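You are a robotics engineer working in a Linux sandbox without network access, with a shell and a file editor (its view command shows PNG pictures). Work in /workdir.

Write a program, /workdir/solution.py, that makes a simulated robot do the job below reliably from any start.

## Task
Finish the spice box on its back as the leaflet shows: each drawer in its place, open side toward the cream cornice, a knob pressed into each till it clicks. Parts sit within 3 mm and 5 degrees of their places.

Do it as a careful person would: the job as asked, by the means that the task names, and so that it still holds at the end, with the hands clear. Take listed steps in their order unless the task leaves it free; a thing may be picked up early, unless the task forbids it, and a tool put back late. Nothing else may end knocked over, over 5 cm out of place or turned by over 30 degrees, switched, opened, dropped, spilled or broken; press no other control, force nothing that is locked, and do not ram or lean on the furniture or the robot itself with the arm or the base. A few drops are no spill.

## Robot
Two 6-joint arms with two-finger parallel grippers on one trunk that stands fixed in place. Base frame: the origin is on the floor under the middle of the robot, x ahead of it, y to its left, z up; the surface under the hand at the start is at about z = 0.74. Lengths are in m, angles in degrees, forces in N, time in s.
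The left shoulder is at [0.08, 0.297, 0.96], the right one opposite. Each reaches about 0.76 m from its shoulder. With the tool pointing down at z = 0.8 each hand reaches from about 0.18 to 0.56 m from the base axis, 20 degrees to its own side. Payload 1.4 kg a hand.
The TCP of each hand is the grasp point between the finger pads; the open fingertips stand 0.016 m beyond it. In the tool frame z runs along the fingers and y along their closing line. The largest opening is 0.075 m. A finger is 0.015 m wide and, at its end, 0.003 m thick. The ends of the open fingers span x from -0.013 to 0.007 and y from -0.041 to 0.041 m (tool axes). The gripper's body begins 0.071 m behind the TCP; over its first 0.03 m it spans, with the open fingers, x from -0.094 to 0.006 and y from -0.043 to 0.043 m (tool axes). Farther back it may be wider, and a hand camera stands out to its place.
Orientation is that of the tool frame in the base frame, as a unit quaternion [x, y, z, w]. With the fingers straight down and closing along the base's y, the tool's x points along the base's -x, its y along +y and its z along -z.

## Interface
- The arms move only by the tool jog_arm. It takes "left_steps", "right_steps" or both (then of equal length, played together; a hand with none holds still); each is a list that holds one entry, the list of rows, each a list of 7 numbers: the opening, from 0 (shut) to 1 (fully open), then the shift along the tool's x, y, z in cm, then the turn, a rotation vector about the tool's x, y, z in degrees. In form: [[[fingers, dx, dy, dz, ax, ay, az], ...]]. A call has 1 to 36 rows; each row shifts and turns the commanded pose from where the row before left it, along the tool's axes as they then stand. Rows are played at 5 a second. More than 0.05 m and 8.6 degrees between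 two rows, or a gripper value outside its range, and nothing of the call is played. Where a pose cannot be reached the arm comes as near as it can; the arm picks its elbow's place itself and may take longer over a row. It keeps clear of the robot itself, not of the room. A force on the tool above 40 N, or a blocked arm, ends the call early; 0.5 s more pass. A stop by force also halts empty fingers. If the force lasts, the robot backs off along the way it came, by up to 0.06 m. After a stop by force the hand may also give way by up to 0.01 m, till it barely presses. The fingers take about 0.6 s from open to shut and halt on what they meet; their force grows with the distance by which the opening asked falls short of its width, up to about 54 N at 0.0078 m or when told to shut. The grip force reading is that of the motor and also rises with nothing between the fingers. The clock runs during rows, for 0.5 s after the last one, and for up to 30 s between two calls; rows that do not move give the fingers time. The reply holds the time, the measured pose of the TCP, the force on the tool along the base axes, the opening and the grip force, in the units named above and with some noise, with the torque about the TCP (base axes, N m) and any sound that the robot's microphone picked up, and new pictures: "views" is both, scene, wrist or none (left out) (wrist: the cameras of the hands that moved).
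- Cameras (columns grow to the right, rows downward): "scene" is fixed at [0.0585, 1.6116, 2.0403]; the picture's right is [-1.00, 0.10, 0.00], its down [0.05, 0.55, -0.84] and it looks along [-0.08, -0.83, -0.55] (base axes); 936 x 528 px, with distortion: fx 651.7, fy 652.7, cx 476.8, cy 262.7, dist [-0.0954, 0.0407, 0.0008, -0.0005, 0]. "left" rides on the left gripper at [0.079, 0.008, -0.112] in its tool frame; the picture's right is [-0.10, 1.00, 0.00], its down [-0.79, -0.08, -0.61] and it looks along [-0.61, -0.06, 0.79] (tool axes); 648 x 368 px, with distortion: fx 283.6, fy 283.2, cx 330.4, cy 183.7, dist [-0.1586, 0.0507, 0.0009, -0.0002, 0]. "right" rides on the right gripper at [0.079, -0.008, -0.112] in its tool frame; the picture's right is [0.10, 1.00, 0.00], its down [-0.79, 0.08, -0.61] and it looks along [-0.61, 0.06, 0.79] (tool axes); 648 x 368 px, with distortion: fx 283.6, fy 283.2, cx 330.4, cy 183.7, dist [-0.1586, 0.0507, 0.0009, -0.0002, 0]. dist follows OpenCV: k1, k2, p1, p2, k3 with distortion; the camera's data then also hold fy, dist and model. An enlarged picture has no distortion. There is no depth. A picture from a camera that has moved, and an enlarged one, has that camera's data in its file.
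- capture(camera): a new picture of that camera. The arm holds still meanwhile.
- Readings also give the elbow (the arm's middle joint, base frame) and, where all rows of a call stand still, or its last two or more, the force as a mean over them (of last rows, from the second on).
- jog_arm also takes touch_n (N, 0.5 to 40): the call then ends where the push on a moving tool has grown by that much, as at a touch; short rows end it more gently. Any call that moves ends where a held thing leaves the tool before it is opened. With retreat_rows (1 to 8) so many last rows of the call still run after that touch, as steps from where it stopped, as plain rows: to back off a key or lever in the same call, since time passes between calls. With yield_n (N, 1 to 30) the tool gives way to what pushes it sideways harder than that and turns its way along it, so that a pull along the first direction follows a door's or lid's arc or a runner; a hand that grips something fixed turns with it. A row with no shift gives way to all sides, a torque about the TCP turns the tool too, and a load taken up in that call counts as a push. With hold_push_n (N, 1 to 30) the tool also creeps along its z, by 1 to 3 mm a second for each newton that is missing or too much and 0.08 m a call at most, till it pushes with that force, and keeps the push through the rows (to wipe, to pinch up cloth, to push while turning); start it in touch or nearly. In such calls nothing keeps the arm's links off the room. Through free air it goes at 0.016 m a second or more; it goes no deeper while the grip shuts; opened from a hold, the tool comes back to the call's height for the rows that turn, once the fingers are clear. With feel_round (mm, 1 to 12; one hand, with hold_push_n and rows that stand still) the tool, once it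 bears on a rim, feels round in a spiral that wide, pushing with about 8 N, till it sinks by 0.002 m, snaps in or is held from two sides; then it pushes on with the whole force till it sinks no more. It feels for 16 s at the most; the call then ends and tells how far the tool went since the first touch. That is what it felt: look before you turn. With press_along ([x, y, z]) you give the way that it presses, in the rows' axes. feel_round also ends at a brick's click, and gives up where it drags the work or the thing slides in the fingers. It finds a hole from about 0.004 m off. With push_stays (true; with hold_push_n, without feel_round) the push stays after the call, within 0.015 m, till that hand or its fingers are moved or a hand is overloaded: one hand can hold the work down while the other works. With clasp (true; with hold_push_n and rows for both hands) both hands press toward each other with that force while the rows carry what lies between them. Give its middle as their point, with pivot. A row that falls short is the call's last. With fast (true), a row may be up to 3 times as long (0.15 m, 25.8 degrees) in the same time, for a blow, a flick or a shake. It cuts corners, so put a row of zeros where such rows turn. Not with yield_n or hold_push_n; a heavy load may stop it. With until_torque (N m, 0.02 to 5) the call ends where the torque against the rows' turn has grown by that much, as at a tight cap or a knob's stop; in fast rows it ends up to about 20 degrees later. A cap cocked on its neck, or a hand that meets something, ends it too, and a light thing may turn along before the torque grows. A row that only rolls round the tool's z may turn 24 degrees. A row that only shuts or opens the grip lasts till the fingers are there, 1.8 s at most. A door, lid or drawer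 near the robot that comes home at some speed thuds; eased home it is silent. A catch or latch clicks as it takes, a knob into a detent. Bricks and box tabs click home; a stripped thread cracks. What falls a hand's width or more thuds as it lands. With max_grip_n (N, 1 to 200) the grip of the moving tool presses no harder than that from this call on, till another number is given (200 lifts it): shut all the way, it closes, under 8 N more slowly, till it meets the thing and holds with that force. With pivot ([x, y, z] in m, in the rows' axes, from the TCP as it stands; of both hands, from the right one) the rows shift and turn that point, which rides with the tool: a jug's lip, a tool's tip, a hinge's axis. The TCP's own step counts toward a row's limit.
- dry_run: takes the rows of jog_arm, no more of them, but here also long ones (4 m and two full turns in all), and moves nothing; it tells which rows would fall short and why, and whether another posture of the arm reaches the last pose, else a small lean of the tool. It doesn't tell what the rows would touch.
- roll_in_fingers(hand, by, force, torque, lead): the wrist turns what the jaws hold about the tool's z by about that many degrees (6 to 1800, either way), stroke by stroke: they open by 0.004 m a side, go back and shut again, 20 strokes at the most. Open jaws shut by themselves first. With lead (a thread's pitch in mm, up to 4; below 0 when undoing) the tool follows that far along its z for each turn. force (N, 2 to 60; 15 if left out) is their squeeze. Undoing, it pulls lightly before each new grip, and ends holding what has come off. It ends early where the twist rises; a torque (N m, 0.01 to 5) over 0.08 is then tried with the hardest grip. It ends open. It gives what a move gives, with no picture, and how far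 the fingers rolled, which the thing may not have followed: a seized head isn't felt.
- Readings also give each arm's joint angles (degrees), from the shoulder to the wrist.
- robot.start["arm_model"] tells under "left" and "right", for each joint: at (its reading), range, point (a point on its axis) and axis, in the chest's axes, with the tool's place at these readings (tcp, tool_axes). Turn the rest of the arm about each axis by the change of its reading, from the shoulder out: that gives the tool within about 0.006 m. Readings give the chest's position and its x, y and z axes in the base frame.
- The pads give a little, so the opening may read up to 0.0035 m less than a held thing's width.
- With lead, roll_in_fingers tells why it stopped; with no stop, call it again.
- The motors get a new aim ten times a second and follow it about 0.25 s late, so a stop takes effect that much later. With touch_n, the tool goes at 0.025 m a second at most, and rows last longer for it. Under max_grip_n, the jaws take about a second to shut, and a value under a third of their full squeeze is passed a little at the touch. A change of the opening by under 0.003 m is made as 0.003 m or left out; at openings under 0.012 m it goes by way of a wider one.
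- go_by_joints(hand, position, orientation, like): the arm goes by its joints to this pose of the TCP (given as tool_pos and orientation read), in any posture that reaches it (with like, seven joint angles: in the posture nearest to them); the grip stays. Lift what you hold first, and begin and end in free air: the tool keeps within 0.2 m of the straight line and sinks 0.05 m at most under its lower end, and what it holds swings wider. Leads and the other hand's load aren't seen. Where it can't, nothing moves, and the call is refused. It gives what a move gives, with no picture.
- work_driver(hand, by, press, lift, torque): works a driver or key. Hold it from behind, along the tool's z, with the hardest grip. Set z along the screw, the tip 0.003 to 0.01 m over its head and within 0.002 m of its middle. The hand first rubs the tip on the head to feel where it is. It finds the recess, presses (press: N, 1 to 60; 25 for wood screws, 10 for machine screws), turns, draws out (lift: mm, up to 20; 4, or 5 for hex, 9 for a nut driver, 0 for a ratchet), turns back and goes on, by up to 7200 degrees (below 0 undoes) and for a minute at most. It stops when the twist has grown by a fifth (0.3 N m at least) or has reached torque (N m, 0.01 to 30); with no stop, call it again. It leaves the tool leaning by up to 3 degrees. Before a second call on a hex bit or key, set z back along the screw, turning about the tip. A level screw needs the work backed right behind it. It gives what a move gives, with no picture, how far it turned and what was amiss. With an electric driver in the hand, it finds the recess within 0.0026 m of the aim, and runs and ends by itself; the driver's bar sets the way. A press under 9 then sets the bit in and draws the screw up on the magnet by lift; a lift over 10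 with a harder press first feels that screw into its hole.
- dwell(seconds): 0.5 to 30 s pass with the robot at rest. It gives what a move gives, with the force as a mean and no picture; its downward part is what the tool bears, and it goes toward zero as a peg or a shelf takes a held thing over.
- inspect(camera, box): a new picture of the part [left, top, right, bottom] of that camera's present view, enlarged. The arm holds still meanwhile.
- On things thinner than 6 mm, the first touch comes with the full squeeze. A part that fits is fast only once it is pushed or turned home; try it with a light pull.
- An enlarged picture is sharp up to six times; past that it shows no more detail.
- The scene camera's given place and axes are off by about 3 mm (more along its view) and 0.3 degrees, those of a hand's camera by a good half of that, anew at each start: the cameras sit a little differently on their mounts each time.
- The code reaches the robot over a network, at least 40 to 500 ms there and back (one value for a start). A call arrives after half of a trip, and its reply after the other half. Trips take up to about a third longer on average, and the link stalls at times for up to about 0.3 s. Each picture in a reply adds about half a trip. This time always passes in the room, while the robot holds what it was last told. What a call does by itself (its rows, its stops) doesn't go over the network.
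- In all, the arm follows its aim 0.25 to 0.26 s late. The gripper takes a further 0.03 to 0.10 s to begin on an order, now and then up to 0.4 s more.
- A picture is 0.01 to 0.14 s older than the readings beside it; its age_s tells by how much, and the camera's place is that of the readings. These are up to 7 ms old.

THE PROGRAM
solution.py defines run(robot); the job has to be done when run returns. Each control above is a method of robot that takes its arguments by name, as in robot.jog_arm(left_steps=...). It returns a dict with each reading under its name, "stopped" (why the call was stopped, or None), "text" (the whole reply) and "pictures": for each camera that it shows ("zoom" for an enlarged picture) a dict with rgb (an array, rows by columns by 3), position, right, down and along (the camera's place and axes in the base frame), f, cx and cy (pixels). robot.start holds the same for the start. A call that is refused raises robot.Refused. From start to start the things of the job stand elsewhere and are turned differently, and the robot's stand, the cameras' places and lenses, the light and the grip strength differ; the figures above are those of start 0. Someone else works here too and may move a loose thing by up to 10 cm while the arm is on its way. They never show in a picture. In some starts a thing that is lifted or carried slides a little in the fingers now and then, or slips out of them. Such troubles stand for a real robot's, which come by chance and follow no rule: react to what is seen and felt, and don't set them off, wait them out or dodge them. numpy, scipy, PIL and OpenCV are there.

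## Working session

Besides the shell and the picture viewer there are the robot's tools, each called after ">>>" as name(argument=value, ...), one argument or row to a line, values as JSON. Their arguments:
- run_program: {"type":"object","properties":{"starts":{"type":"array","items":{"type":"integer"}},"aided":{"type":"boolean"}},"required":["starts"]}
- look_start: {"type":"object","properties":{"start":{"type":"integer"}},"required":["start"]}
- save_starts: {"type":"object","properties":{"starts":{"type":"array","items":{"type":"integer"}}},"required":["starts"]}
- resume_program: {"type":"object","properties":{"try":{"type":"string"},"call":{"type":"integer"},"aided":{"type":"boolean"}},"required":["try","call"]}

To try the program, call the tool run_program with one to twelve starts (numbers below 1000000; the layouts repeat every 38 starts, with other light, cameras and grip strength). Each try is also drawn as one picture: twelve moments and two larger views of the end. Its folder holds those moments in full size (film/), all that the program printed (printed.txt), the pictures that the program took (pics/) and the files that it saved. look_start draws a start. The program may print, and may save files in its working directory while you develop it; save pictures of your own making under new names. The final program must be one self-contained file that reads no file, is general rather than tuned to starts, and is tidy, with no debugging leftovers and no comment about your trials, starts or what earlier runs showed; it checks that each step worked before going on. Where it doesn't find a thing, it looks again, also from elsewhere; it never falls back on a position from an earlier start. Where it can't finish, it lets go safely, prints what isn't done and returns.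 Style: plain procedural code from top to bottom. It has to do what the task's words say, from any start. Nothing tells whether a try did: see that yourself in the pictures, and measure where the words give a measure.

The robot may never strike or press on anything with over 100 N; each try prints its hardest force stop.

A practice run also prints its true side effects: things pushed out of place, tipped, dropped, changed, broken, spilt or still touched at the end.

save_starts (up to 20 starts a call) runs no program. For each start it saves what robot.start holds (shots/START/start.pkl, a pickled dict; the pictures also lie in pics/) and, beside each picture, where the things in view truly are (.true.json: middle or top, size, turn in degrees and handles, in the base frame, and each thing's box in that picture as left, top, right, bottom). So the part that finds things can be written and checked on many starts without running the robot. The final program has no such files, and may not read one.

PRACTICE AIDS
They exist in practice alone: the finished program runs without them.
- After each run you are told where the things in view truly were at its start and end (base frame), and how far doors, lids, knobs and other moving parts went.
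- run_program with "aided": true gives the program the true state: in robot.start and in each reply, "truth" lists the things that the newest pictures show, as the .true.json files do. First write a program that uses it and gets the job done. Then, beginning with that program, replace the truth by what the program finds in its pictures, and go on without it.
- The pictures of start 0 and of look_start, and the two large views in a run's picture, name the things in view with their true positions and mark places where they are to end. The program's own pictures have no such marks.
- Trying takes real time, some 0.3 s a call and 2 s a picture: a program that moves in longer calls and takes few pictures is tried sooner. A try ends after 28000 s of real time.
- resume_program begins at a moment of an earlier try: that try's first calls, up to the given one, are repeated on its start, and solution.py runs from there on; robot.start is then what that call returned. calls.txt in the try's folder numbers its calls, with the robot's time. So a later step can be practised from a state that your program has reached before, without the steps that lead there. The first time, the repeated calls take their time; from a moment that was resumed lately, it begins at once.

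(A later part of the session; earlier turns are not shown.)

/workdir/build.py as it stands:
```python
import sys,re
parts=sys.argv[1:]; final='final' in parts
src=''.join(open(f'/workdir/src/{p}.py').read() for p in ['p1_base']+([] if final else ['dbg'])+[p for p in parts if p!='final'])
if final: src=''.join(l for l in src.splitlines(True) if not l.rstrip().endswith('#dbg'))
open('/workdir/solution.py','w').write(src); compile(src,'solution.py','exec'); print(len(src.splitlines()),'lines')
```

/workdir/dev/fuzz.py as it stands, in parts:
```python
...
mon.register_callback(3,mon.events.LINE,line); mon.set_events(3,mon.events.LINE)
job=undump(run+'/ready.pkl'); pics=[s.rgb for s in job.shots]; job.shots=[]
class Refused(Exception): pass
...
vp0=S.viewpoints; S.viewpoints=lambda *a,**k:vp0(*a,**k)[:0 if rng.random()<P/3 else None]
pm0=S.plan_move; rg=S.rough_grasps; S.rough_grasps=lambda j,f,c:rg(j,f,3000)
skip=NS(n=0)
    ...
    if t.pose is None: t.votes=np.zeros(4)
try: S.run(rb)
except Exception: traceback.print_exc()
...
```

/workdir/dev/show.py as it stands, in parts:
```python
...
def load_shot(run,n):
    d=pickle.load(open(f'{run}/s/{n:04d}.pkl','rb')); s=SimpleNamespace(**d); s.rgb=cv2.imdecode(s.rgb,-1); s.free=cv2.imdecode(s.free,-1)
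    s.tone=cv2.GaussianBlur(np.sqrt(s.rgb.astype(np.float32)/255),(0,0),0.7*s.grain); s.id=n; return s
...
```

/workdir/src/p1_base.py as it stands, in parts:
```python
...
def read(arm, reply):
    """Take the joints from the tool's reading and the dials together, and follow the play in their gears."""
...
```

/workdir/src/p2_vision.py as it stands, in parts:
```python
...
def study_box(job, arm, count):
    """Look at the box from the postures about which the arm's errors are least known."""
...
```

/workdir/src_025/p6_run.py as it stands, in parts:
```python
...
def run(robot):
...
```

```bash
cd /workdir/dev; for s in 1 3 4; do echo == $s; grep -E "RESULT|MOVE|NUDGE|LOST|no entry" /tmp/fz/log$s.txt | tail -n 12 | cut -c1-150; done; cat > /tmp/hid.py <<'E'
import re
s=open('/workdir/dev/fuzz.py').read()
s=s.replace("run+'/ready.pkl'","run+'/d654.pkl'").replace("pics=[s.rgb for s in job.shots]","pics=[load_shot(run,745).rgb]")
s=s.replace("try: S.run(rb)","try:\n    job.ready=False; S.study_box(job,job.active,2); job.ready=True; S.run(rb)").replace("rg(j,f,3000)","rg(j,f,30000)")
exec(s)
E
cp /tmp/hid.py hid.py; python3 hid.py 9 025_start24 0.0; grep -E "RESULT|MOVE|NUDGE|LOST|no entry|tight|see" /tmp/fz/log9.txt | cut -c1-150
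```

```text
== 1
[837] RESULT knob True 1308.4000000001604
[837] MOVE knob right cost 1.65 to teal [-166.54  171.45  -65.38] [27.5 27.5 14.5] tilt 30.0 45.0 True 1308.4000000001604
[871] RESULT knob True 1365.6000000001734
[871] MOVE knob right cost 3.16 to None [-191.21  -66.08  -65.15] [-137.98 -265.13  -65.4 ] tilt 7.0 7.0 False 1365.6000000001734
[880] MOVE knob right cost 3.16 to green [-191.23  -66.13  -65.14] [ 27.5 -27.5  14.5] tilt 22.0 57.0 True 1379.2000000001765
[919] RESULT knob True 1442.2000000001908
[919] MOVE knob left cost 1.63 to orange [-201.83 -107.57  -65.35] [-27.5   0.   14.5] tilt 36.0 40.0 True 1442.2000000001908
[948]   BOX MOVED [ 0.  0.  0.  8. -0.  0.]
[956] RESULT knob True 1500.8000000002041
[958] NUDGE knob right [175.87 -37.28 -79.8 ] [175.87  12.72 -79.8 ] [ 0.56  0.39 -0.73]
[969] RESULT knob False 1530.600000000211
[972] RESULT knob False 1540.000000000213
== 3
[852]   LOST knob
[882] RESULT knob True 1364.200000000173
[884] RESULT knob False 1367.4000000001738
[886]   LOST knob
[900] MOVE knob right cost 1.28 to cream [   1.98 -314.92  -65.59] [-27.5  -73.33  14.5 ] tilt 30.0 45.0 True 1401.0000000001814
[933] MOVE knob right cost 2.28 to None [ -81.49 -287.04  -65.53] [  29.71 -286.81  -65.4 ] tilt 12.0 11.0 True 1450.6000000001927
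[950] MOVE knob right cost 1.28 to cream [  26.06 -287.21  -65.19] [-27.5  -73.33  14.5 ] tilt 48.0 27.0 True 1466.4000000001963
[959] MOVE knob right cost 1.34 to cream [  26.37 -287.41  -65.16] [-27.5  -73.33  14.5 ] tilt 24.0 51.0 True 1473.800000000198
[969]   BOX MOVED [ 0.   -0.   -0.04 -3.04 -2.07 -0.  ]
[993] RESULT knob True 1523.2000000002092
[995] RESULT knob False 1525.8000000002098
[997] RESULT knob False 1528.2000000002104
== 4
[1648] MOVE knob right cost 1.35 to cream [-202.78 -387.48  -65.4 ] [-27.5  -73.33  14.5 ] tilt 24.0 52.0 True 2505.1999999999125
[1659] MOVE knob right cost 1.55 to purple [-202.91 -387.25  -65.56] [-27.5   73.33  14.5 ] tilt 30.0 45.0 True 2520.3999999998987
[1667] MOVE knob right cost 1.72 to cream [-202.98 -387.52  -65.59] [-27.5  -73.33  14.5 ] tilt 43.0 33.0 True 2533.399999999887
[1669]   LOST knob
[1675] MOVE knob right cost 1.35 to cream [-119.2  -221.7   -65.46] [-27.5  -73.33  14.5 ] tilt 24.0 52.0 True 2547.9999999998736
[1683] MOVE knob right cost 1.95 to cream [-119.29 -221.47  -65.45] [-27.5  -73.33  14.5 ] tilt 24.0 52.0 True 2556.199999999866
[1714] RESULT knob True 2592.1999999998334
[1716] RESULT knob False 2594.799999999831
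[1716] MOVE knob left cost 1.30 to orange [-174.25  277.11  -65.4 ] [-27.5   0.   14.5] tilt 30.0 46.0 True 2594.799999999831
[1725] MOVE knob left cost 1.35 to purple [-174.46  277.24  -65.44] [-27.5   73.33  14.5 ] tilt 30.0 46.0 True 2609.3999999998177
[1756] RESULT knob True 2661.3999999997704
[1759] RESULT knob False 2669.399999999763
760 170.79999999999885 190 MB 23 s cpu
seed 9 done 760
[658] MOVE knob right cost 4.20 to None [-177.42    4.87  -65.09] [ -94.44 -249.23  -65.4 ] tilt 2.0 3.0 False 4.200000000000001
[660]   see knob zoom 4.4 hits 95 share 0.87 [-0.07 -0.02 -0.01  0.04 -0.07 -0.05] [-177.33    4.87  -65.07]
[674]   see knob zoom 2.1 hits 86 share 0.79 [ 0.05 -0.09  0.05 -0.19  0.19  0.17] [-100.72 -250.76  -65.54]
[674] MOVE knob right cost 1.26 to purple [-100.72 -250.76  -65.54] [-27.5   73.33  14.5 ] tilt 30.0 46.0 True 30.799999999999923
[676]   see knob zoom 3.0 hits 81 share 0.74 [ 0.08  0.03 -0.1  -0.01 -0.03  0.05] [-100.67 -250.79  -65.54]
[697]   see knob zoom 3.3 hits 99 share 0.90 [ 0.01 -0.05  0.   -0.04 -0.17  0.18] [-27.54  73.16  14.68]
[708]   see knob zoom 3.1 hits 98 share 0.89 [-70.08 -50.93 -89.86  -0.12  -0.03  -3.55] [-27.62  73.3   10.95]
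[710]   see knob zoom 3.5 hits 86 share 0.79 [-0.03  0.06 -0.04  0.35 -0.04 -0.03] [-27.15  73.29  14.47]
[710] RESULT knob True 93.20000000000078
[710] MOVE knob right cost 3.57 to None [-184.07  -95.95  -65.19] [ -66.67 -304.62  -65.4 ] tilt 5.0 7.0 False 93.20000000000078
[712]   see knob zoom 3.9 hits 99 share 0.90 [ 0.03  0.07 -0.04  0.26 -0.08 -0.02] [-184.05  -95.83  -64.95]
[727]   see knob zoom 2.1 hits 88 share 0.80 [ 0.04  0.06  0.    0.03  0.14 -0.05] [ -72.06 -303.44  -65.38]
[727] MOVE knob right cost 1.25 to orange [ -72.06 -303.44  -65.38] [-27.5   0.   14.5] tilt 30.0 45.0 True 119.00000000000115
[729]   see knob zoom 3.0 hits 100 share 0.91 [-0.01 -0.11 -0.01 -0.12 -0.02  0.13] [ -71.93 -303.51  -65.47]
[750]   see knob zoom 3.2 hits 93 share 0.85 [-0.02  0.02 -0.05  0.12  0.13  0.05] [-27.38   0.13  14.55]
[759]   see knob zoom 3.3 hits 102 share 0.93 [ 0.   -0.02  0.07 -0.02 -0.04 -0.03] [-27.52  -0.04  14.47]
[759] RESULT knob True 166.59999999999908
```

```bash
cd /workdir; ls; ls src dev; wc -l src/*.py solution.py; cat src/b.sh 2>/dev/null || cat b.sh
```

```text
b.sh
build.py
dev
grid.py
mont.py
pics
runs
shots
solution.py
src
src_023
src_025
start0
v
dev:
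__pycache__
ba0.pkl
ba0.py
ba1.pkl
ba1.py
ba2.pkl
ba2.py
ba3.py
cov.py
dimk.py
dimk2.py
dims.py
ed.py
err0.pkl
err0.py
err1.py
err2.py
err3.py
fing0.py
fuzz.py
g0.py
grip0.py
hid.py
kin.py
kin0.py
lint.py
log.txt
plan.py
rnd.py
show.py
steps.py
steps2.py
t0.py
t1.py
t2.py
t3.py
t4.py
t5.py
tb3.py
tb4.py
tbeam.py
tbeam2.py
tbody.py
tbody2.py
te.py
tfar.py
th.py
th2.py
th3.py
th4.py
th5.py
tk1.py
tn2.py
tnone.py
tplan.py
trl.py
ttr.py
v1.py
v2.py
v3.py
vis0.py

src:
dbg.py
p1_base.py
p2_vision.py
p3_things.py
p4_plan.py
p5_work.py
p6_run.py
t_feel.py
t_ilc.py
t_knob.py
t_meas.py
t_probe.py
t_res.py
t_run.py
t_step.py
t_survey.py
t_tilt.py
    43 src/dbg.py
   506 src/p1_base.py
   361 src/p2_vision.py
   400 src/p3_things.py
   214 src/p4_plan.py
   712 src/p5_work.py
    29 src/p6_run.py
    26 src/t_feel.py
    33 src/t_ilc.py
    86 src/t_knob.py
    26 src/t_meas.py
    24 src/t_probe.py
    16 src/t_res.py
    14 src/t_run.py
    20 src/t_step.py
    30 src/t_survey.py
    42 src/t_tilt.py
  2265 solution.py
  4847 total
cd /workdir; python3 build.py p2_vision p3_things p4_plan p5_work ${1:-t_run}
```

```bash
cd /workdir; cat src/p1_base.py
```

```text
"""Finish the spice box: seven drawers into their cells, then a knob pressed into each.

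Places are kept in the box's frame: the origin is the middle of its face, x points to the cornice and z up.
Each arm first learns its own errors from pictures of the box; all else is then measured with the hand cameras.
"""
import functools
import itertools
from types import SimpleNamespace

import cv2
import numpy as np
from scipy.spatial.transform import Rotation

MM, DEG = 0.001, np.pi / 180
UP = np.array([0.0, 0.0, 1.0])
TIME_LIMIT = 4500
TIME_LIMIT = 2400  #dbg

# The work: sizes of the parts, and the cell that the leaflet gives to each drawer.
FACE_HEIGHT, BOARD, TABLE = 0.825, -76 * MM, -85 * MM
CELLS = {"blue": (27.5, 82.5), "teal": (27.5, 27.5), "green": (27.5, -27.5), "yellow": (27.5, -82.5),
         "purple": (-27.5, 73.33), "orange": (-27.5, 0.0), "cream": (-27.5, -73.33)}
CARCASS = np.array([(-61, -116, -76), (61, 116, 0)]) * MM
CORNICE = np.array([(61, -124, -76), (70, 124, 8)]) * MM
CREST = np.array([(70, -110, -76), (101, 110, -55)]) * MM
FEET = np.array([(-74, -112, -76), (-61, 112, -4)]) * MM
RACK = np.array([(-160, -170, -76), (-130, 170, -64)]) * MM
PLANK = np.array([(-195, -400, -85), (135, 400, -76)]) * MM
KNOB_SEAT, PEG_END, DRAWER_FOOT = 14.5 * MM, -24.5 * MM * UP, -70 * MM * UP
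AREA = np.array([(-230, -540), (220, 540)]) * MM

# The arms: joint ranges, the wrist's place in the tool frame, and how far each joint trails and jumps.
SHOULDERS = {"left": (0.06, 0.3, 0.96), "right": (0.06, -0.3, 0.96)}
BEAM = np.array([(-0.2, -0.435, 0.795), (0.16, 0.435, 0.86)])
WRIST = np.array([-44.0, 0.0, -166.2]) * MM
LOWEST = np.array([-148, -88, 2, -88, -88, -118]) * DEG
HIGHEST = np.array([148, 118, 175, 88, 88, 118]) * DEG
TRAIL = np.array([0.42, 1.6, 1.0, 1.35, 1.2, 1.0]) * DEG
USUAL_TRAILS = np.array([(-0.35, -0.1, -0.3, -1.3, -1.1, -1.0), (0.35, 0.5, -0.2, 1.3, 1.1, 1.0)]) * DEG
TRAILS_PER_LOAD = np.array([(0, -0.2, -0.18, -0.3, 0, 0), (0, 0.09, 0.19, 0, 0, 0)]) * DEG
JUMP = np.array([0.35, 0.55, 0.6, 0.5, 0.45, 0.35]) * DEG
STIFFNESS = np.array([80.0, 80, 80, 10, 10, 10])
# Under a light pull a joint gives by these shares of it: at once, and over five seconds.
FLEX, CREEP = np.array([0.4, 0.05, 0.12, 0.12, 0.04, 0.08]), np.array([0.35, 0.04, 0.1, 0.04, 0.01, 0.02])
EASE = 0.55 * TRAIL * (FLEX + CREEP)
ROW_UNITS = np.r_[[DEG] * 3, [10 * MM] * 3]
FULL_OPENING, PAD, FINGERTIP = 75 * MM, np.array([-2.5, 0, 9.5]) * MM, np.array([-2.5, 0, 16]) * MM

# An arm's errors: joint offsets, sag per N m, gear play, the stand's place and the camera's seat.
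OFFSET, SAG, PLAY, STAND, SEAT = (slice(k, k + 6) for k in range(0, 30, 6))
ERROR_UNITS = np.r_[[DEG] * 21, [MM] * 3, [DEG] * 3, [MM] * 3]
USUAL_ERRORS = ERROR_UNITS * np.r_[[0] * 6, 0, 0.055, 0.02, 0.35, 0.55, 0, -0.14, -0.05, -0.02, -0.08, -0.13, -0.1,
                                   0, -0.9, 0, 0, 0, 0, [0] * 6]
ERROR_SPREAD = ERROR_UNITS * np.r_[0.5, 0.4, 0.6, 4, 1.5, 2.5, 0.01, 0.02, 0.03, 0.15, 0.2, 0.01, [0.03] * 6,
                                   0.2, 0.3, 1, 40, 40, 10, 0.17, 0.17, 0.17, 1.7, 1.7, 3]
VIEW_SCATTER = np.diag(np.r_[[0.1 * DEG] * 3, [0.4 * MM] * 3] ** 2)


# ---------------------------------------------------------------- poses

def pose(rotation, position):
    shape = np.broadcast_shapes(np.shape(rotation)[:-2], np.shape(position)[:-1])
    out = np.zeros(shape + (4, 4))
    out[..., :3, :3], out[..., :3, 3], out[..., 3, 3] = rotation, position, 1
    return out


def shift(position):
    return pose(np.eye(3), position)


def turn(axis, angle):
    vector = np.multiply.outer(angle, np.eye(3)["xyz".index(axis)])
    return twist(np.concatenate([vector, 0 * vector], -1))


def twist(motion):
    """The pose for a rotation vector followed by a position."""
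    motion = np.asarray(motion, float)
    rotation = Rotation.from_rotvec(motion[..., :3].reshape(-1, 3)).as_matrix()
    return pose(rotation.reshape(motion.shape[:-1] + (3, 3)), motion[..., 3:])


def untwist(frame):
    vector = Rotation.from_matrix(frame[..., :3, :3].reshape(-1, 3, 3)).as_rotvec()
    return np.concatenate([vector.reshape(frame.shape[:-2] + (3,)), frame[..., :3, 3]], -1)


def inverse(frame):
    back = np.swapaxes(frame[..., :3, :3], -1, -2)
    return pose(back, -(back @ frame[..., :3, 3:])[..., 0])


def carried(frame, points):
    """Points of a frame (or of each of several frames) in the outer frame."""
    origin = frame[..., :3, 3] if np.ndim(points) == 1 else frame[..., None, :3, 3]
    return points @ np.swapaxes(frame[..., :3, :3], -1, -2) + origin


def length(vectors):
    return np.linalg.norm(vectors, axis=-1)


def unit(vectors):
    return vectors / np.maximum(length(vectors), 1e-12)[..., None]


def corners(block):
    return np.array(list(itertools.product(*np.transpose(block))))


def grown(block, margin):
    return block + np.array([[-margin], [margin]])


def lattice(low, high, step):
    axes = [np.linspace(a, b, int(np.ceil((b - a) / step)) + 1) for a, b in zip(low, high)]
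    return np.stack(np.meshgrid(*axes, indexing="ij"), -1).reshape(-1, len(axes))


def crossed(points, eye, block):
    """Whether a block lies between the points and the eye."""
    way = np.where(abs(eye - points) < 1e-9, 1e-9, eye - points)
    low, high = (block[0] + 0.3 * MM - points) / way, (block[1] - 0.3 * MM - points) / way
    enter, leave = np.minimum(low, high).max(-1), np.maximum(low, high).min(-1)
    return (leave > np.maximum(enter, 0)) & (enter < 1)


# ---------------------------------------------------------------- the arm's geometry and its errors

def forward(joints):
    """The tool's pose, seen from the shoulder."""
    swing, upper, elbow, wrist, side, roll = (joints[..., k, None] for k in range(6))
    outward = np.concatenate([np.cos(swing), np.sin(swing), 0 * swing], -1)
    pitch = upper + elbow + wrist
    links = [np.sin(a) * outward + np.cos(a) * UP
             for a in (upper, upper + elbow - 13.76 * DEG, pitch, pitch + np.pi / 2)]
    centre = 0.02 * outward + 0.264 * links[0] + 0.2522 * links[1] + 0.074 * links[2]
    z = np.cos(side) * links[2] + np.sin(side) * np.cross(UP, outward)
    x = np.cos(roll) * links[3] + np.sin(roll) * np.cross(z, links[3])
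    rotation = np.stack([x, np.cross(z, x), z], -1)
    return pose(rotation, centre - rotation @ WRIST)


def backward(tool):
    """The joints for a pose seen from the shoulder, and how far the elbow is from being stretched."""
    centre, x, z = carried(tool, WRIST), tool[..., :3, 0], tool[..., :3, 2]
    swing = np.arctan2(centre[..., 1], centre[..., 0])
    cos, sin = np.cos(swing), np.sin(swing)
    pitch = np.arctan2(z[..., 0] * cos + z[..., 1] * sin, z[..., 2]) % (2 * np.pi)
    side = np.arcsin(np.clip(z[..., 1] * cos - z[..., 0] * sin, -1, 1))
    unrolled = np.stack([np.cos(pitch) * cos, np.cos(pitch) * sin, -np.sin(pitch)], -1)
    roll = np.arctan2((x * np.cross(z, unrolled)).sum(-1), (x * unrolled).sum(-1))
    out = length(centre[..., :2]) - 0.02 - 0.074 * np.sin(pitch)
    rise = centre[..., 2] - 0.074 * np.cos(pitch)
    bend = np.arccos(np.clip((out ** 2 + rise ** 2 - 0.264 ** 2 - 0.2522 ** 2) / (2 * 0.264 * 0.2522), -1, 1))
    upper = np.arctan2(out, rise) - np.arctan2(0.2522 * np.sin(bend), 0.264 + 0.2522 * np.cos(bend))
    elbow = bend + 13.76 * DEG
    return np.stack([swing, upper, elbow, pitch - upper - elbow, side, roll], -1), bend


def gravity(joints):
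    """The torque of the arm's weight on each joint."""
    upper, elbow, wrist, side = (joints[..., k] for k in range(1, 5))
    pitch = upper + elbow + wrist
    on_wrist = np.sin(pitch) * (1.0 + 0.52 * np.cos(side))
    on_elbow = on_wrist + 5.2 * np.sin(upper + elbow - 13.76 * DEG)
    return np.stack([0 * side, on_elbow + 8.3 * np.sin(upper), on_elbow, on_wrist,
                     0.52 * np.sin(side) * np.cos(pitch), 0 * side], -1)


def deflection(errors, joints, way):
    """How far the links stand from where the motors read."""
    return errors[OFFSET] + errors[SAG] * gravity(joints) + errors[PLAY] * way


def tool_at(arm, joints, way=0, errors=None):
    errors = arm.errors if errors is None else errors
    return arm.root @ twist(errors[STAND]) @ forward(joints + deflection(errors, joints, way))


def tool_now(arm):
    return tool_at(arm, arm.joints, arm.way)


def camera_at(arm, joints, way=0, errors=None):
    errors = arm.errors if errors is None else errors
    return tool_at(arm, joints, way, errors) @ arm.mount @ twist(errors[SEAT])


def joints_for(arm, tool):
    """The readings that put the true tool at a pose, and the room left to the nearest joint's end."""
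    links, bend = backward(inverse(arm.root @ twist(arm.errors[STAND])) @ tool)
    joints = links - deflection(arm.errors, links - deflection(arm.errors, links, 0), 0)
    return joints, np.minimum(np.minimum(joints - LOWEST, HIGHEST - joints).min(-1), bend - 8 * DEG)


def error_slopes(arm, joints, way):
    """How the camera's pose changes with each of the arm's errors."""
    back = inverse(camera_at(arm, joints, way))
    return np.stack([untwist(camera_at(arm, joints, way, arm.errors + step) @ back) / 1e-6
                     for step in np.eye(30) * 1e-6], -1)


def camera_doubt(arm, joints, way=0):
    slopes = error_slopes(arm, joints, way)
    return slopes @ arm.doubt @ np.swapaxes(slopes, -1, -2) + VIEW_SCATTER


def calibrate(arm):
    """Fit the arm's errors to all its sights of the box."""
    joints, way, seen, weight = (np.array(column) for column in zip(*arm.sights))
    for _ in range(4):
        miss = untwist(seen @ inverse(camera_at(arm, joints, way)))
        slopes = error_slopes(arm, joints, way)
        trust = weight / (1 + np.einsum("ni,nij,nj->n", miss, weight, miss) / 30)[:, None, None]
        pull = np.swapaxes(slopes, 1, 2) @ trust
        arm.doubt = np.linalg.inv((pull @ slopes).sum(0) + np.diag(ERROR_SPREAD ** -2))
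        arm.errors = arm.errors + arm.doubt @ ((pull @ miss[..., None]).sum(0)[:, 0]
                                               + (USUAL_ERRORS - arm.errors) / ERROR_SPREAD ** 2)


# ---------------------------------------------------------------- the hand's shape and what is in its way

def hand_parts(opening):
    """Convex parts of the gripper in the tool frame: fingertips, finger roots, their slides and the body."""
    tip = [(3, 16, 3), (-8, 16, 3), (6, 6, 4), (-14, 8, 4), (8, -10, 7), (-25, -10, 7)]
    root = [(8, -10, 7), (-25, -10, 7), (11, -44, 22), (-46, -44, 22)]
    slide = [(11, -44, 22), (-94, -52, 22), (13, -75, 24), (-94, -75, 24)]
    parts = [np.array([(x * MM, side * (opening / 2 + outer * thick * MM), z * MM) for x, z, thick in shape
                       for outer in (0, 1)]) for shape in (tip, root, slide) for side in (1, -1)]
    return parts + [corners(np.array([(-94, -43, -90), (10, 43, -66)]) * MM)]


@functools.cache
def hand_points(opening):
    """Points on the hand's surface: those of the fingertips, and those of all the rest."""
    parts = hand_parts(opening)
    spans = [np.linspace(a, b, count) for part, count in zip(parts, (3, 3, 3, 3, 6, 6, 6))
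             for a, b in itertools.combinations(part, 2)]
    points = np.vstack(spans)
    points = points[np.unique(np.round(points / (5 * MM)), axis=0, return_index=True)[1]]
    points = points[(points[:, 2] > -67 * MM) | (points[:, 0] > 9 * MM) | (abs(points[:, 1]) > 42 * MM)]
    ring = np.array([(np.cos(a), np.sin(a), 0) for a in np.arange(8) * np.pi / 4])
    camera = np.array([(x, y, z) for x, z in ((90, -96), (104, -112), (88, -126), (74, -108)) for y in (-19, 0, 19)])
    rest = [points[points[:, 2] < -11 * MM], camera * MM, np.linspace((10, 0, -108), (70, 0, -108), 4) * MM,
            WRIST + 55 * MM * ring, WRIST + 32 * MM * ring + 50 * MM * UP]
    return points[points[:, 2] >= -11 * MM], np.vstack(rest)


def map_cells(points):
    return (np.clip((points[..., 0] + 0.7) / (2 * MM) + 0.5, 0, 599).astype(np.int32),
            np.clip((points[..., 1] + 0.9) / (2 * MM) + 0.5, 0, 899).astype(np.int32))


def raise_map(heights, points, top=None):
    """Raise the map to a solid's top all over its footprint."""
    patch = np.zeros(heights.shape, np.uint8)
    cv2.fillConvexPoly(patch, cv2.convexHull(np.column_stack(map_cells(points)[::-1])), 1)
    np.maximum(heights, points[:, 2].max() if top is None else top, out=heights, where=patch > 0)


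def map_room(job, without=None):
    """Map the height of all that a hand could meet, grown sideways by 0, 2, 6 and 12 mm."""
    heights = np.full((600, 900), TABLE, np.float32)
    body = np.array([grown(BEAM, -25 * MM), [(-0.2, -0.07, 0), (0.05, 0.07, 2)], [(0, 0.24, 0), (0.12, 0.36, 1.0)],
                     [(0, -0.36, 0), (0.12, -0.24, 1.0)]])
    box = CARCASS, CORNICE, CREST, FEET
    for frame, blocks in ((np.eye(4), box), (job.board, (PLANK, RACK)), (job.arms[0].body, body)):
        for block in blocks:
            raise_map(heights, carried(frame, corners(block)))
    x, y = np.meshgrid(np.arange(600) * 2 * MM - 0.7, np.arange(900) * 2 * MM - 0.9, indexing="ij")
    x, y, _ = carried(inverse(job.leaflet), np.dstack([x, y, 0 * x])).transpose(2, 0, 1)
    sheet = (abs(y) < (0.22 if job.surveyed else 0.35)) & (x < 0.25)
    np.maximum(heights, TABLE + np.minimum(2 * (x + 5 * MM), 0.275), out=heights, where=sheet)
    if not job.surveyed:
        raise_map(heights, np.c_[corners(AREA), np.zeros(4)])
    for thing in job.drawers + job.knobs:
        if thing is not without and thing.pose is not None:
            for part in thing.shape.solids:
                raise_map(heights, carried(thing.pose, part))
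    job.heights = {margin: cv2.dilate(heights, cv2.getStructuringElement(cv2.MORPH_ELLIPSE, (margin + 1,) * 2))
                   for margin in (0, 2, 6, 12)}


def beside_beam(arm, joints):
    """The tool's poses in the robot's base frame: the true ones, and those by which the robot guards itself."""
    return np.array([inverse(arm.body) @ tool_at(arm, joints), shift(arm.shoulder) @ forward(joints)])


def beam_room(arm, joints, points):
    """For each posture, how far some points of the hand stay from the beam of the robot's stand."""
    frames, room = beside_beam(arm, joints).astype(np.float32), np.full(len(joints), 0.1)
    near = np.nonzero((frames[1, :, 0, 3] < 0.42) & (frames[1, :, 2, 3] < 0.97))[0]
    for part in np.array_split(near, len(near) // 1500 + 1):
        placed = carried(frames[:, part], points.astype(np.float32))
        room[part] = length(placed - np.clip(placed, *BEAM.astype(np.float32))).min((0, 2))
    return room


def raised(arm, tools, height, tips):
    """Poses some height above others, and so far out from the beam that the fingertips can pass it."""
    placed = carried(beside_beam(arm, joints_for(arm, tools)[0]), tips)
    beneath = (placed[..., 2] < BEAM[1, 2]) & (abs(placed[..., 1]) < BEAM[1, 1] + 15 * MM)
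    out = np.clip(beneath * (BEAM[1, 0] + 10 * MM - placed[..., 0]), 0, 25 * MM).max((0, -1))
    return shift(np.multiply.outer(height, UP) + np.multiply.outer(out, arm.body[:3, 0])) @ tools


def headroom(heights, frames, points):
    """For each frame, how far the lowest of its points stands over the map."""
    out = np.empty(len(frames))
    for k in range(0, len(frames), 4000):
        placed = carried(frames[k:k + 4000].astype(np.float32), points.astype(np.float32))
        out[k:k + 4000] = (placed[..., 2] - heights[map_cells(placed)]).min(-1)
    return out


# ---------------------------------------------------------------- moving an arm

def new_arm(name, start):
    arm = SimpleNamespace(name=name, shoulder=np.array(SHOULDERS[name]), errors=USUAL_ERRORS.copy(),
                          doubt=np.diag(ERROR_SPREAD ** 2), sights=[], way=np.zeros(6), joints=None,
                          trails=USUAL_TRAILS.copy(), grip=1.0, load=np.zeros((0, 3)), snaps=0)
    read(arm, start)
    side = 1 if name == "right" else -1
    arm.mount = pose(Rotation.from_matrix([[0.0975 * side, -0.7871, -0.6091], [0.9952, 0.0771 * side, 0.0597 * side],
                                           [0, -0.612, 0.7909]]).as_matrix(), (0.079, -0.00775 * side, -0.11235))
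    arm.root = shift(arm.shoulder - (0.44, -0.06, FACE_HEIGHT))
    arm.lens_bias = start["pictures"][name]["position"] - arm.shoulder - (forward(arm.joints) @ arm.mount)[:3, 3]
    arm.aim = arm.joints.copy()
    return arm


def read(arm, reply):
    """Take the joints from the tool's reading and the dials together, and follow the play in their gears."""
    rotation = Rotation.from_quat(reply[arm.name + "_orientation"]).as_matrix()
    told = pose(rotation, np.array(reply[arm.name + "_tool_pos"]) - arm.shoulder)
    side = 1 if arm.name == "right" else -1
    dials = np.array(reply[arm.name + "_joint angles"])[[0, 1, 3, 4, 5, 6]] - (0, 0, 0, 0, 90, 0)
    dials = dials * (side, 1, 1, 1, -side, side) * DEG
    misses = untwist(inverse(told) @ forward(dials + np.vstack([np.zeros(6), np.eye(6) * 1e-5]))) * (1, 1, 1, 15, 15, 15)
    slopes = (misses[1:] - misses[0]) / 1e-5
    joints = dials - np.linalg.solve(slopes @ slopes.T + np.eye(6), slopes @ misses[0])
    if arm.joints is not None:
        arm.way = np.clip(arm.way + (joints - arm.joints) / (0.15 * DEG), -1, 1)
    arm.joints, arm.opening, arm.time = joints, reply[arm.name + "_gripper_width"], reply["time"]
    arm.snaps += any(sound in line for line in reply["text"].splitlines() if line.startswith("heard")
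                     for sound in ("snap", "click"))
    arm.force, arm.text = np.array(reply[arm.name + "_ft_force"]), reply["text"]  #dbg


def overdue(job):
    return max(arm.time for arm in job.arms) > TIME_LIMIT


def regain_aim(job, arm):
    """Make the commanded pose known again by sending the arm to where it is."""
    here = forward(np.clip(arm.joints, LOWEST + DEG, HIGHEST - DEG))
    try:
        read(arm, job.robot.go_by_joints(hand=arm.name, position=(here[:3, 3] + arm.shoulder).tolist(),
                                         orientation=Rotation.from_matrix(here[:3, :3]).as_quat().tolist()))
    except job.robot.Refused:
        log("regain refused")  #dbg
    arm.aim = backward(here)[0]


def play(job, arm, aims, grip=None, still=1, pace=1.0):
    """Send the joints' aim through some postures. Tells whether all rows were played."""
    arm.grip = arm.grip if grip is None else float(np.clip(grip, 0, 1))
    path = [arm.aim]
    for aim in np.clip(np.reshape(aims, (-1, 6)), LOWEST + 0.3 * DEG, HIGHEST - 0.3 * DEG):
        frames = forward(np.linspace(path[-1], aim, 21))
        steps = untwist(inverse(frames[:-1]) @ frames[1:])
        count = 20 * max(length(steps[:, 3:]).max() / (40 * MM), length(steps[:, :3]).max() / (7.5 * DEG)) / pace
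        path += list(np.linspace(path[-1], aim, max(int(np.ceil(count)), 1) + 1)[1:])
    commanded, rows = forward(arm.aim), []
    for frame in forward(np.array(path))[1:]:
        step = np.round(untwist(inverse(commanded) @ frame) / ROW_UNITS, 2)
        commanded = commanded @ twist(step * ROW_UNITS)
        rows.append([arm.grip, *np.roll(step, 3).tolist()])
    rows += [[arm.grip] + [0.0] * 6] * still
    for k in range(0, len(rows), 36):
        try:
            reply = job.robot.jog_arm(**{arm.name + "_steps": [rows[k:k + 36]]})
        except job.robot.Refused:
            log("  REFUSED", rows[k:k + 36])  #dbg
            regain_aim(job, arm)
            return False
        read(arm, reply)
        trace(job, arm, reply)  #dbg
        if reply["stopped"] or "out of reach" in reply["text"]:
            arm.halted = carried(tool_now(arm), PAD)
            regain_aim(job, arm)
            return False
    arm.aim = backward(commanded)[0]
    return True


def trail(arm, joints, way):
    """How far each joint trails its aim when it moves one way."""
    trails = arm.trails + TRAILS_PER_LOAD * gravity(joints)
    return np.where(way > 0, trails[1], trails[0])


def bearing(arm, tip, force):
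    """How far the joints' aims must lead for a point of the tool to push with a force."""
    points = carried(tool_at(arm, arm.joints + np.vstack([np.zeros(6), np.eye(6) * 1e-5])), tip)
    return (points[1:] - points[0]) @ force / 1e-5 / STIFFNESS


def follow(job, arm, postures, pace=1.0, push=None, still=1):
    """Bring the joints through some postures, each aim leading by what its joint trails and by a push."""
    aims, last = [], arm.joints
    for posture in np.reshape(postures, (-1, 6)):
        lead = trail(arm, posture, posture - last) * (abs(posture - last) > 0.02 * DEG)
        aims += [last + lead] * (len(aims) == 0) + [posture + lead]
        before, last = last, posture
    if push is not None:
        return play(job, arm, aims + push, pace=pace, still=still)
    done = play(job, arm, aims, pace=pace, still=still)
    surprise = arm.aim - arm.joints - lead
    if done: DBG.trails.append((arm.name, arm.joints, last - before, arm.aim - arm.joints, pace, len(arm.load)))  #dbg
    telling = done & (abs(surprise) < TRAIL) & ((np.arange(6) > 0) | (pace < 0.5))
    arm.trails += 0.2 * surprise * telling * [last - before < -DEG, last - before > DEG]
    return done


def settle(job, arm, goal, tip, within, lean, gap=0.0, tries=12):
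    """Bring a point of the tool to its place in a goal pose, or a gap above it on the shoulder's arc through it.

    A joint that has far to go is made to jump; the others creep under a pull too light to break them loose.
    Gives the miss that is left, as a multiple of the one allowed.
    """
    weights = 1 / np.r_[[lean] * 3, within, within, 0.6 * gap or within]
    pull, stuck = np.zeros(6), np.zeros(6)
    for attempt in range(tries + 1):
        frames = tool_at(arm, arm.joints + np.vstack([np.zeros(6), np.eye(6) * 1e-5]), arm.way)
        frames = np.concatenate([frames, goal[None]])
        changes = np.c_[untwist(frames[1:] @ inverse(frames[0]))[:, :3],
                        carried(frames[1:], tip) - carried(frames[0], tip)]
        if gap:
            changes[:, :5] -= np.outer(changes[:, 5] / changes[1, 5], changes[1, :5])
            changes[6, 5] += gap
        slopes, miss = (changes[:6] * weights).T / 1e-5, changes[6] * weights
        off = max(length(miss[:3]), length(miss[3:5]), abs(miss[5]))
        if off < 1 or attempt == tries:
            log("  settle", attempt, changes[6] / np.r_[[DEG] * 3, [MM] * 3])  #dbg
            return off
        step = np.linalg.solve(slopes.T @ slopes + np.diag(0.02 / EASE ** 2), slopes.T @ miss)
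        way = np.sign(step)
        step -= arm.errors[PLAY] * (way - arm.way) * (abs(step) > 0.03 * DEG)
        lead, jumping, before = trail(arm, arm.joints, way), abs(step) > 0.65 * JUMP, arm.joints
        pull = np.clip((step + FLEX * pull) / (FLEX + CREEP), -0.55 * TRAIL, 0.55 * TRAIL) * ~jumping.any()
        stuck *= jumping & (way == np.sign(stuck))
        if not play(job, arm, before + pull + (step + lead + stuck) * jumping, still=1 if jumping.any() else 24):
            break
        if DBG.verbose: log("     ", changes[6] / np.r_[[DEG] * 3, [MM] * 3], step / DEG, jumping * 1, (arm.joints - before) / DEG)  #dbg
        stuck = np.where(abs(arm.joints - before) < 0.4 * JUMP, stuck + 0.6 * JUMP * way, 0)
    return np.inf


def moving_parts(arm):
    tips, rest = hand_points(round(max(arm.opening, arm.grip * FULL_OPENING), 3))
    return np.vstack([tips, arm.load]), rest


def free_room(job, arm, joints, points):
    """For each posture, how far some points of the hand stay from everything."""
    return np.minimum(headroom(job.heights[12], tool_at(arm, joints), points), beam_room(arm, joints, points))


def travel(job, arm, goal):
    """Go to a posture through free air, straight or by way of higher postures."""
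    points = np.vstack(moving_parts(arm))
    for _ in range(2):
        lifts = np.array([(0, 0, 0, 0, 0, 0)] + [(0, -a, -b, c, 0, 0) for a, b, c in
                         ((5, 0, 0), (10, 0, 0), (18, 0, 0), (30, 0, 0), (5, 8, 4), (10, 16, 8), (16, 26, 12))]) * DEG
        ends = np.array([arm.joints, goal])
        vias = [(np.linspace(*ends, 4)[1:3] + lift) for lift in lifts]
        vias += [ends + (a, b) for a in lifts for b in lifts]
        routes = np.array([[ends[0], *np.clip(via, LOWEST + 3 * DEG, HIGHEST - 3 * DEG), ends[1]] for via in vias])
        samples = np.concatenate([np.linspace(routes[:, k], routes[:, k + 1], count, axis=1)
                                  for k, count in enumerate((10, 24, 10))], 1)
        frames = tool_at(arm, samples)
        room = free_room(job, arm, samples.reshape(-1, 6), points).reshape(len(routes), -1)
        gone = np.cumsum(length(np.diff(frames[..., :3, 3], axis=1, prepend=frames[:, :1, :3, 3])), 1)
        wanted = np.minimum(room[:, :1] + 0.4 * gone, room[:, -1:] + 0.4 * (gone[:, -1:] - gone))
        lack = np.maximum(np.minimum(wanted, 35 * MM) - room, 0).max(1)
        best = (gone[:, -1] + 30 * lack).argmin()
        if lack[best] > 10 * MM: log("  tight route", lack[best], room[best].min())  #dbg
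        if follow(job, arm, routes[best, 1:], still=2):
            return True
    return False


def park(job, arm):
    side = np.sign(arm.shoulder[1])
    if abs(arm.joints[0] - side * 45 * DEG) > 5 * DEG or tool_now(arm)[2, 3] < 0.17:
        travel(job, arm, np.array([side * 45, 0, 88, 72, 0, 0]) * DEG)


def use(job, arm):
    """Clear the table's air for one arm."""
    if job.active not in (None, arm):
        park(job, job.active)
    job.active = arm
```

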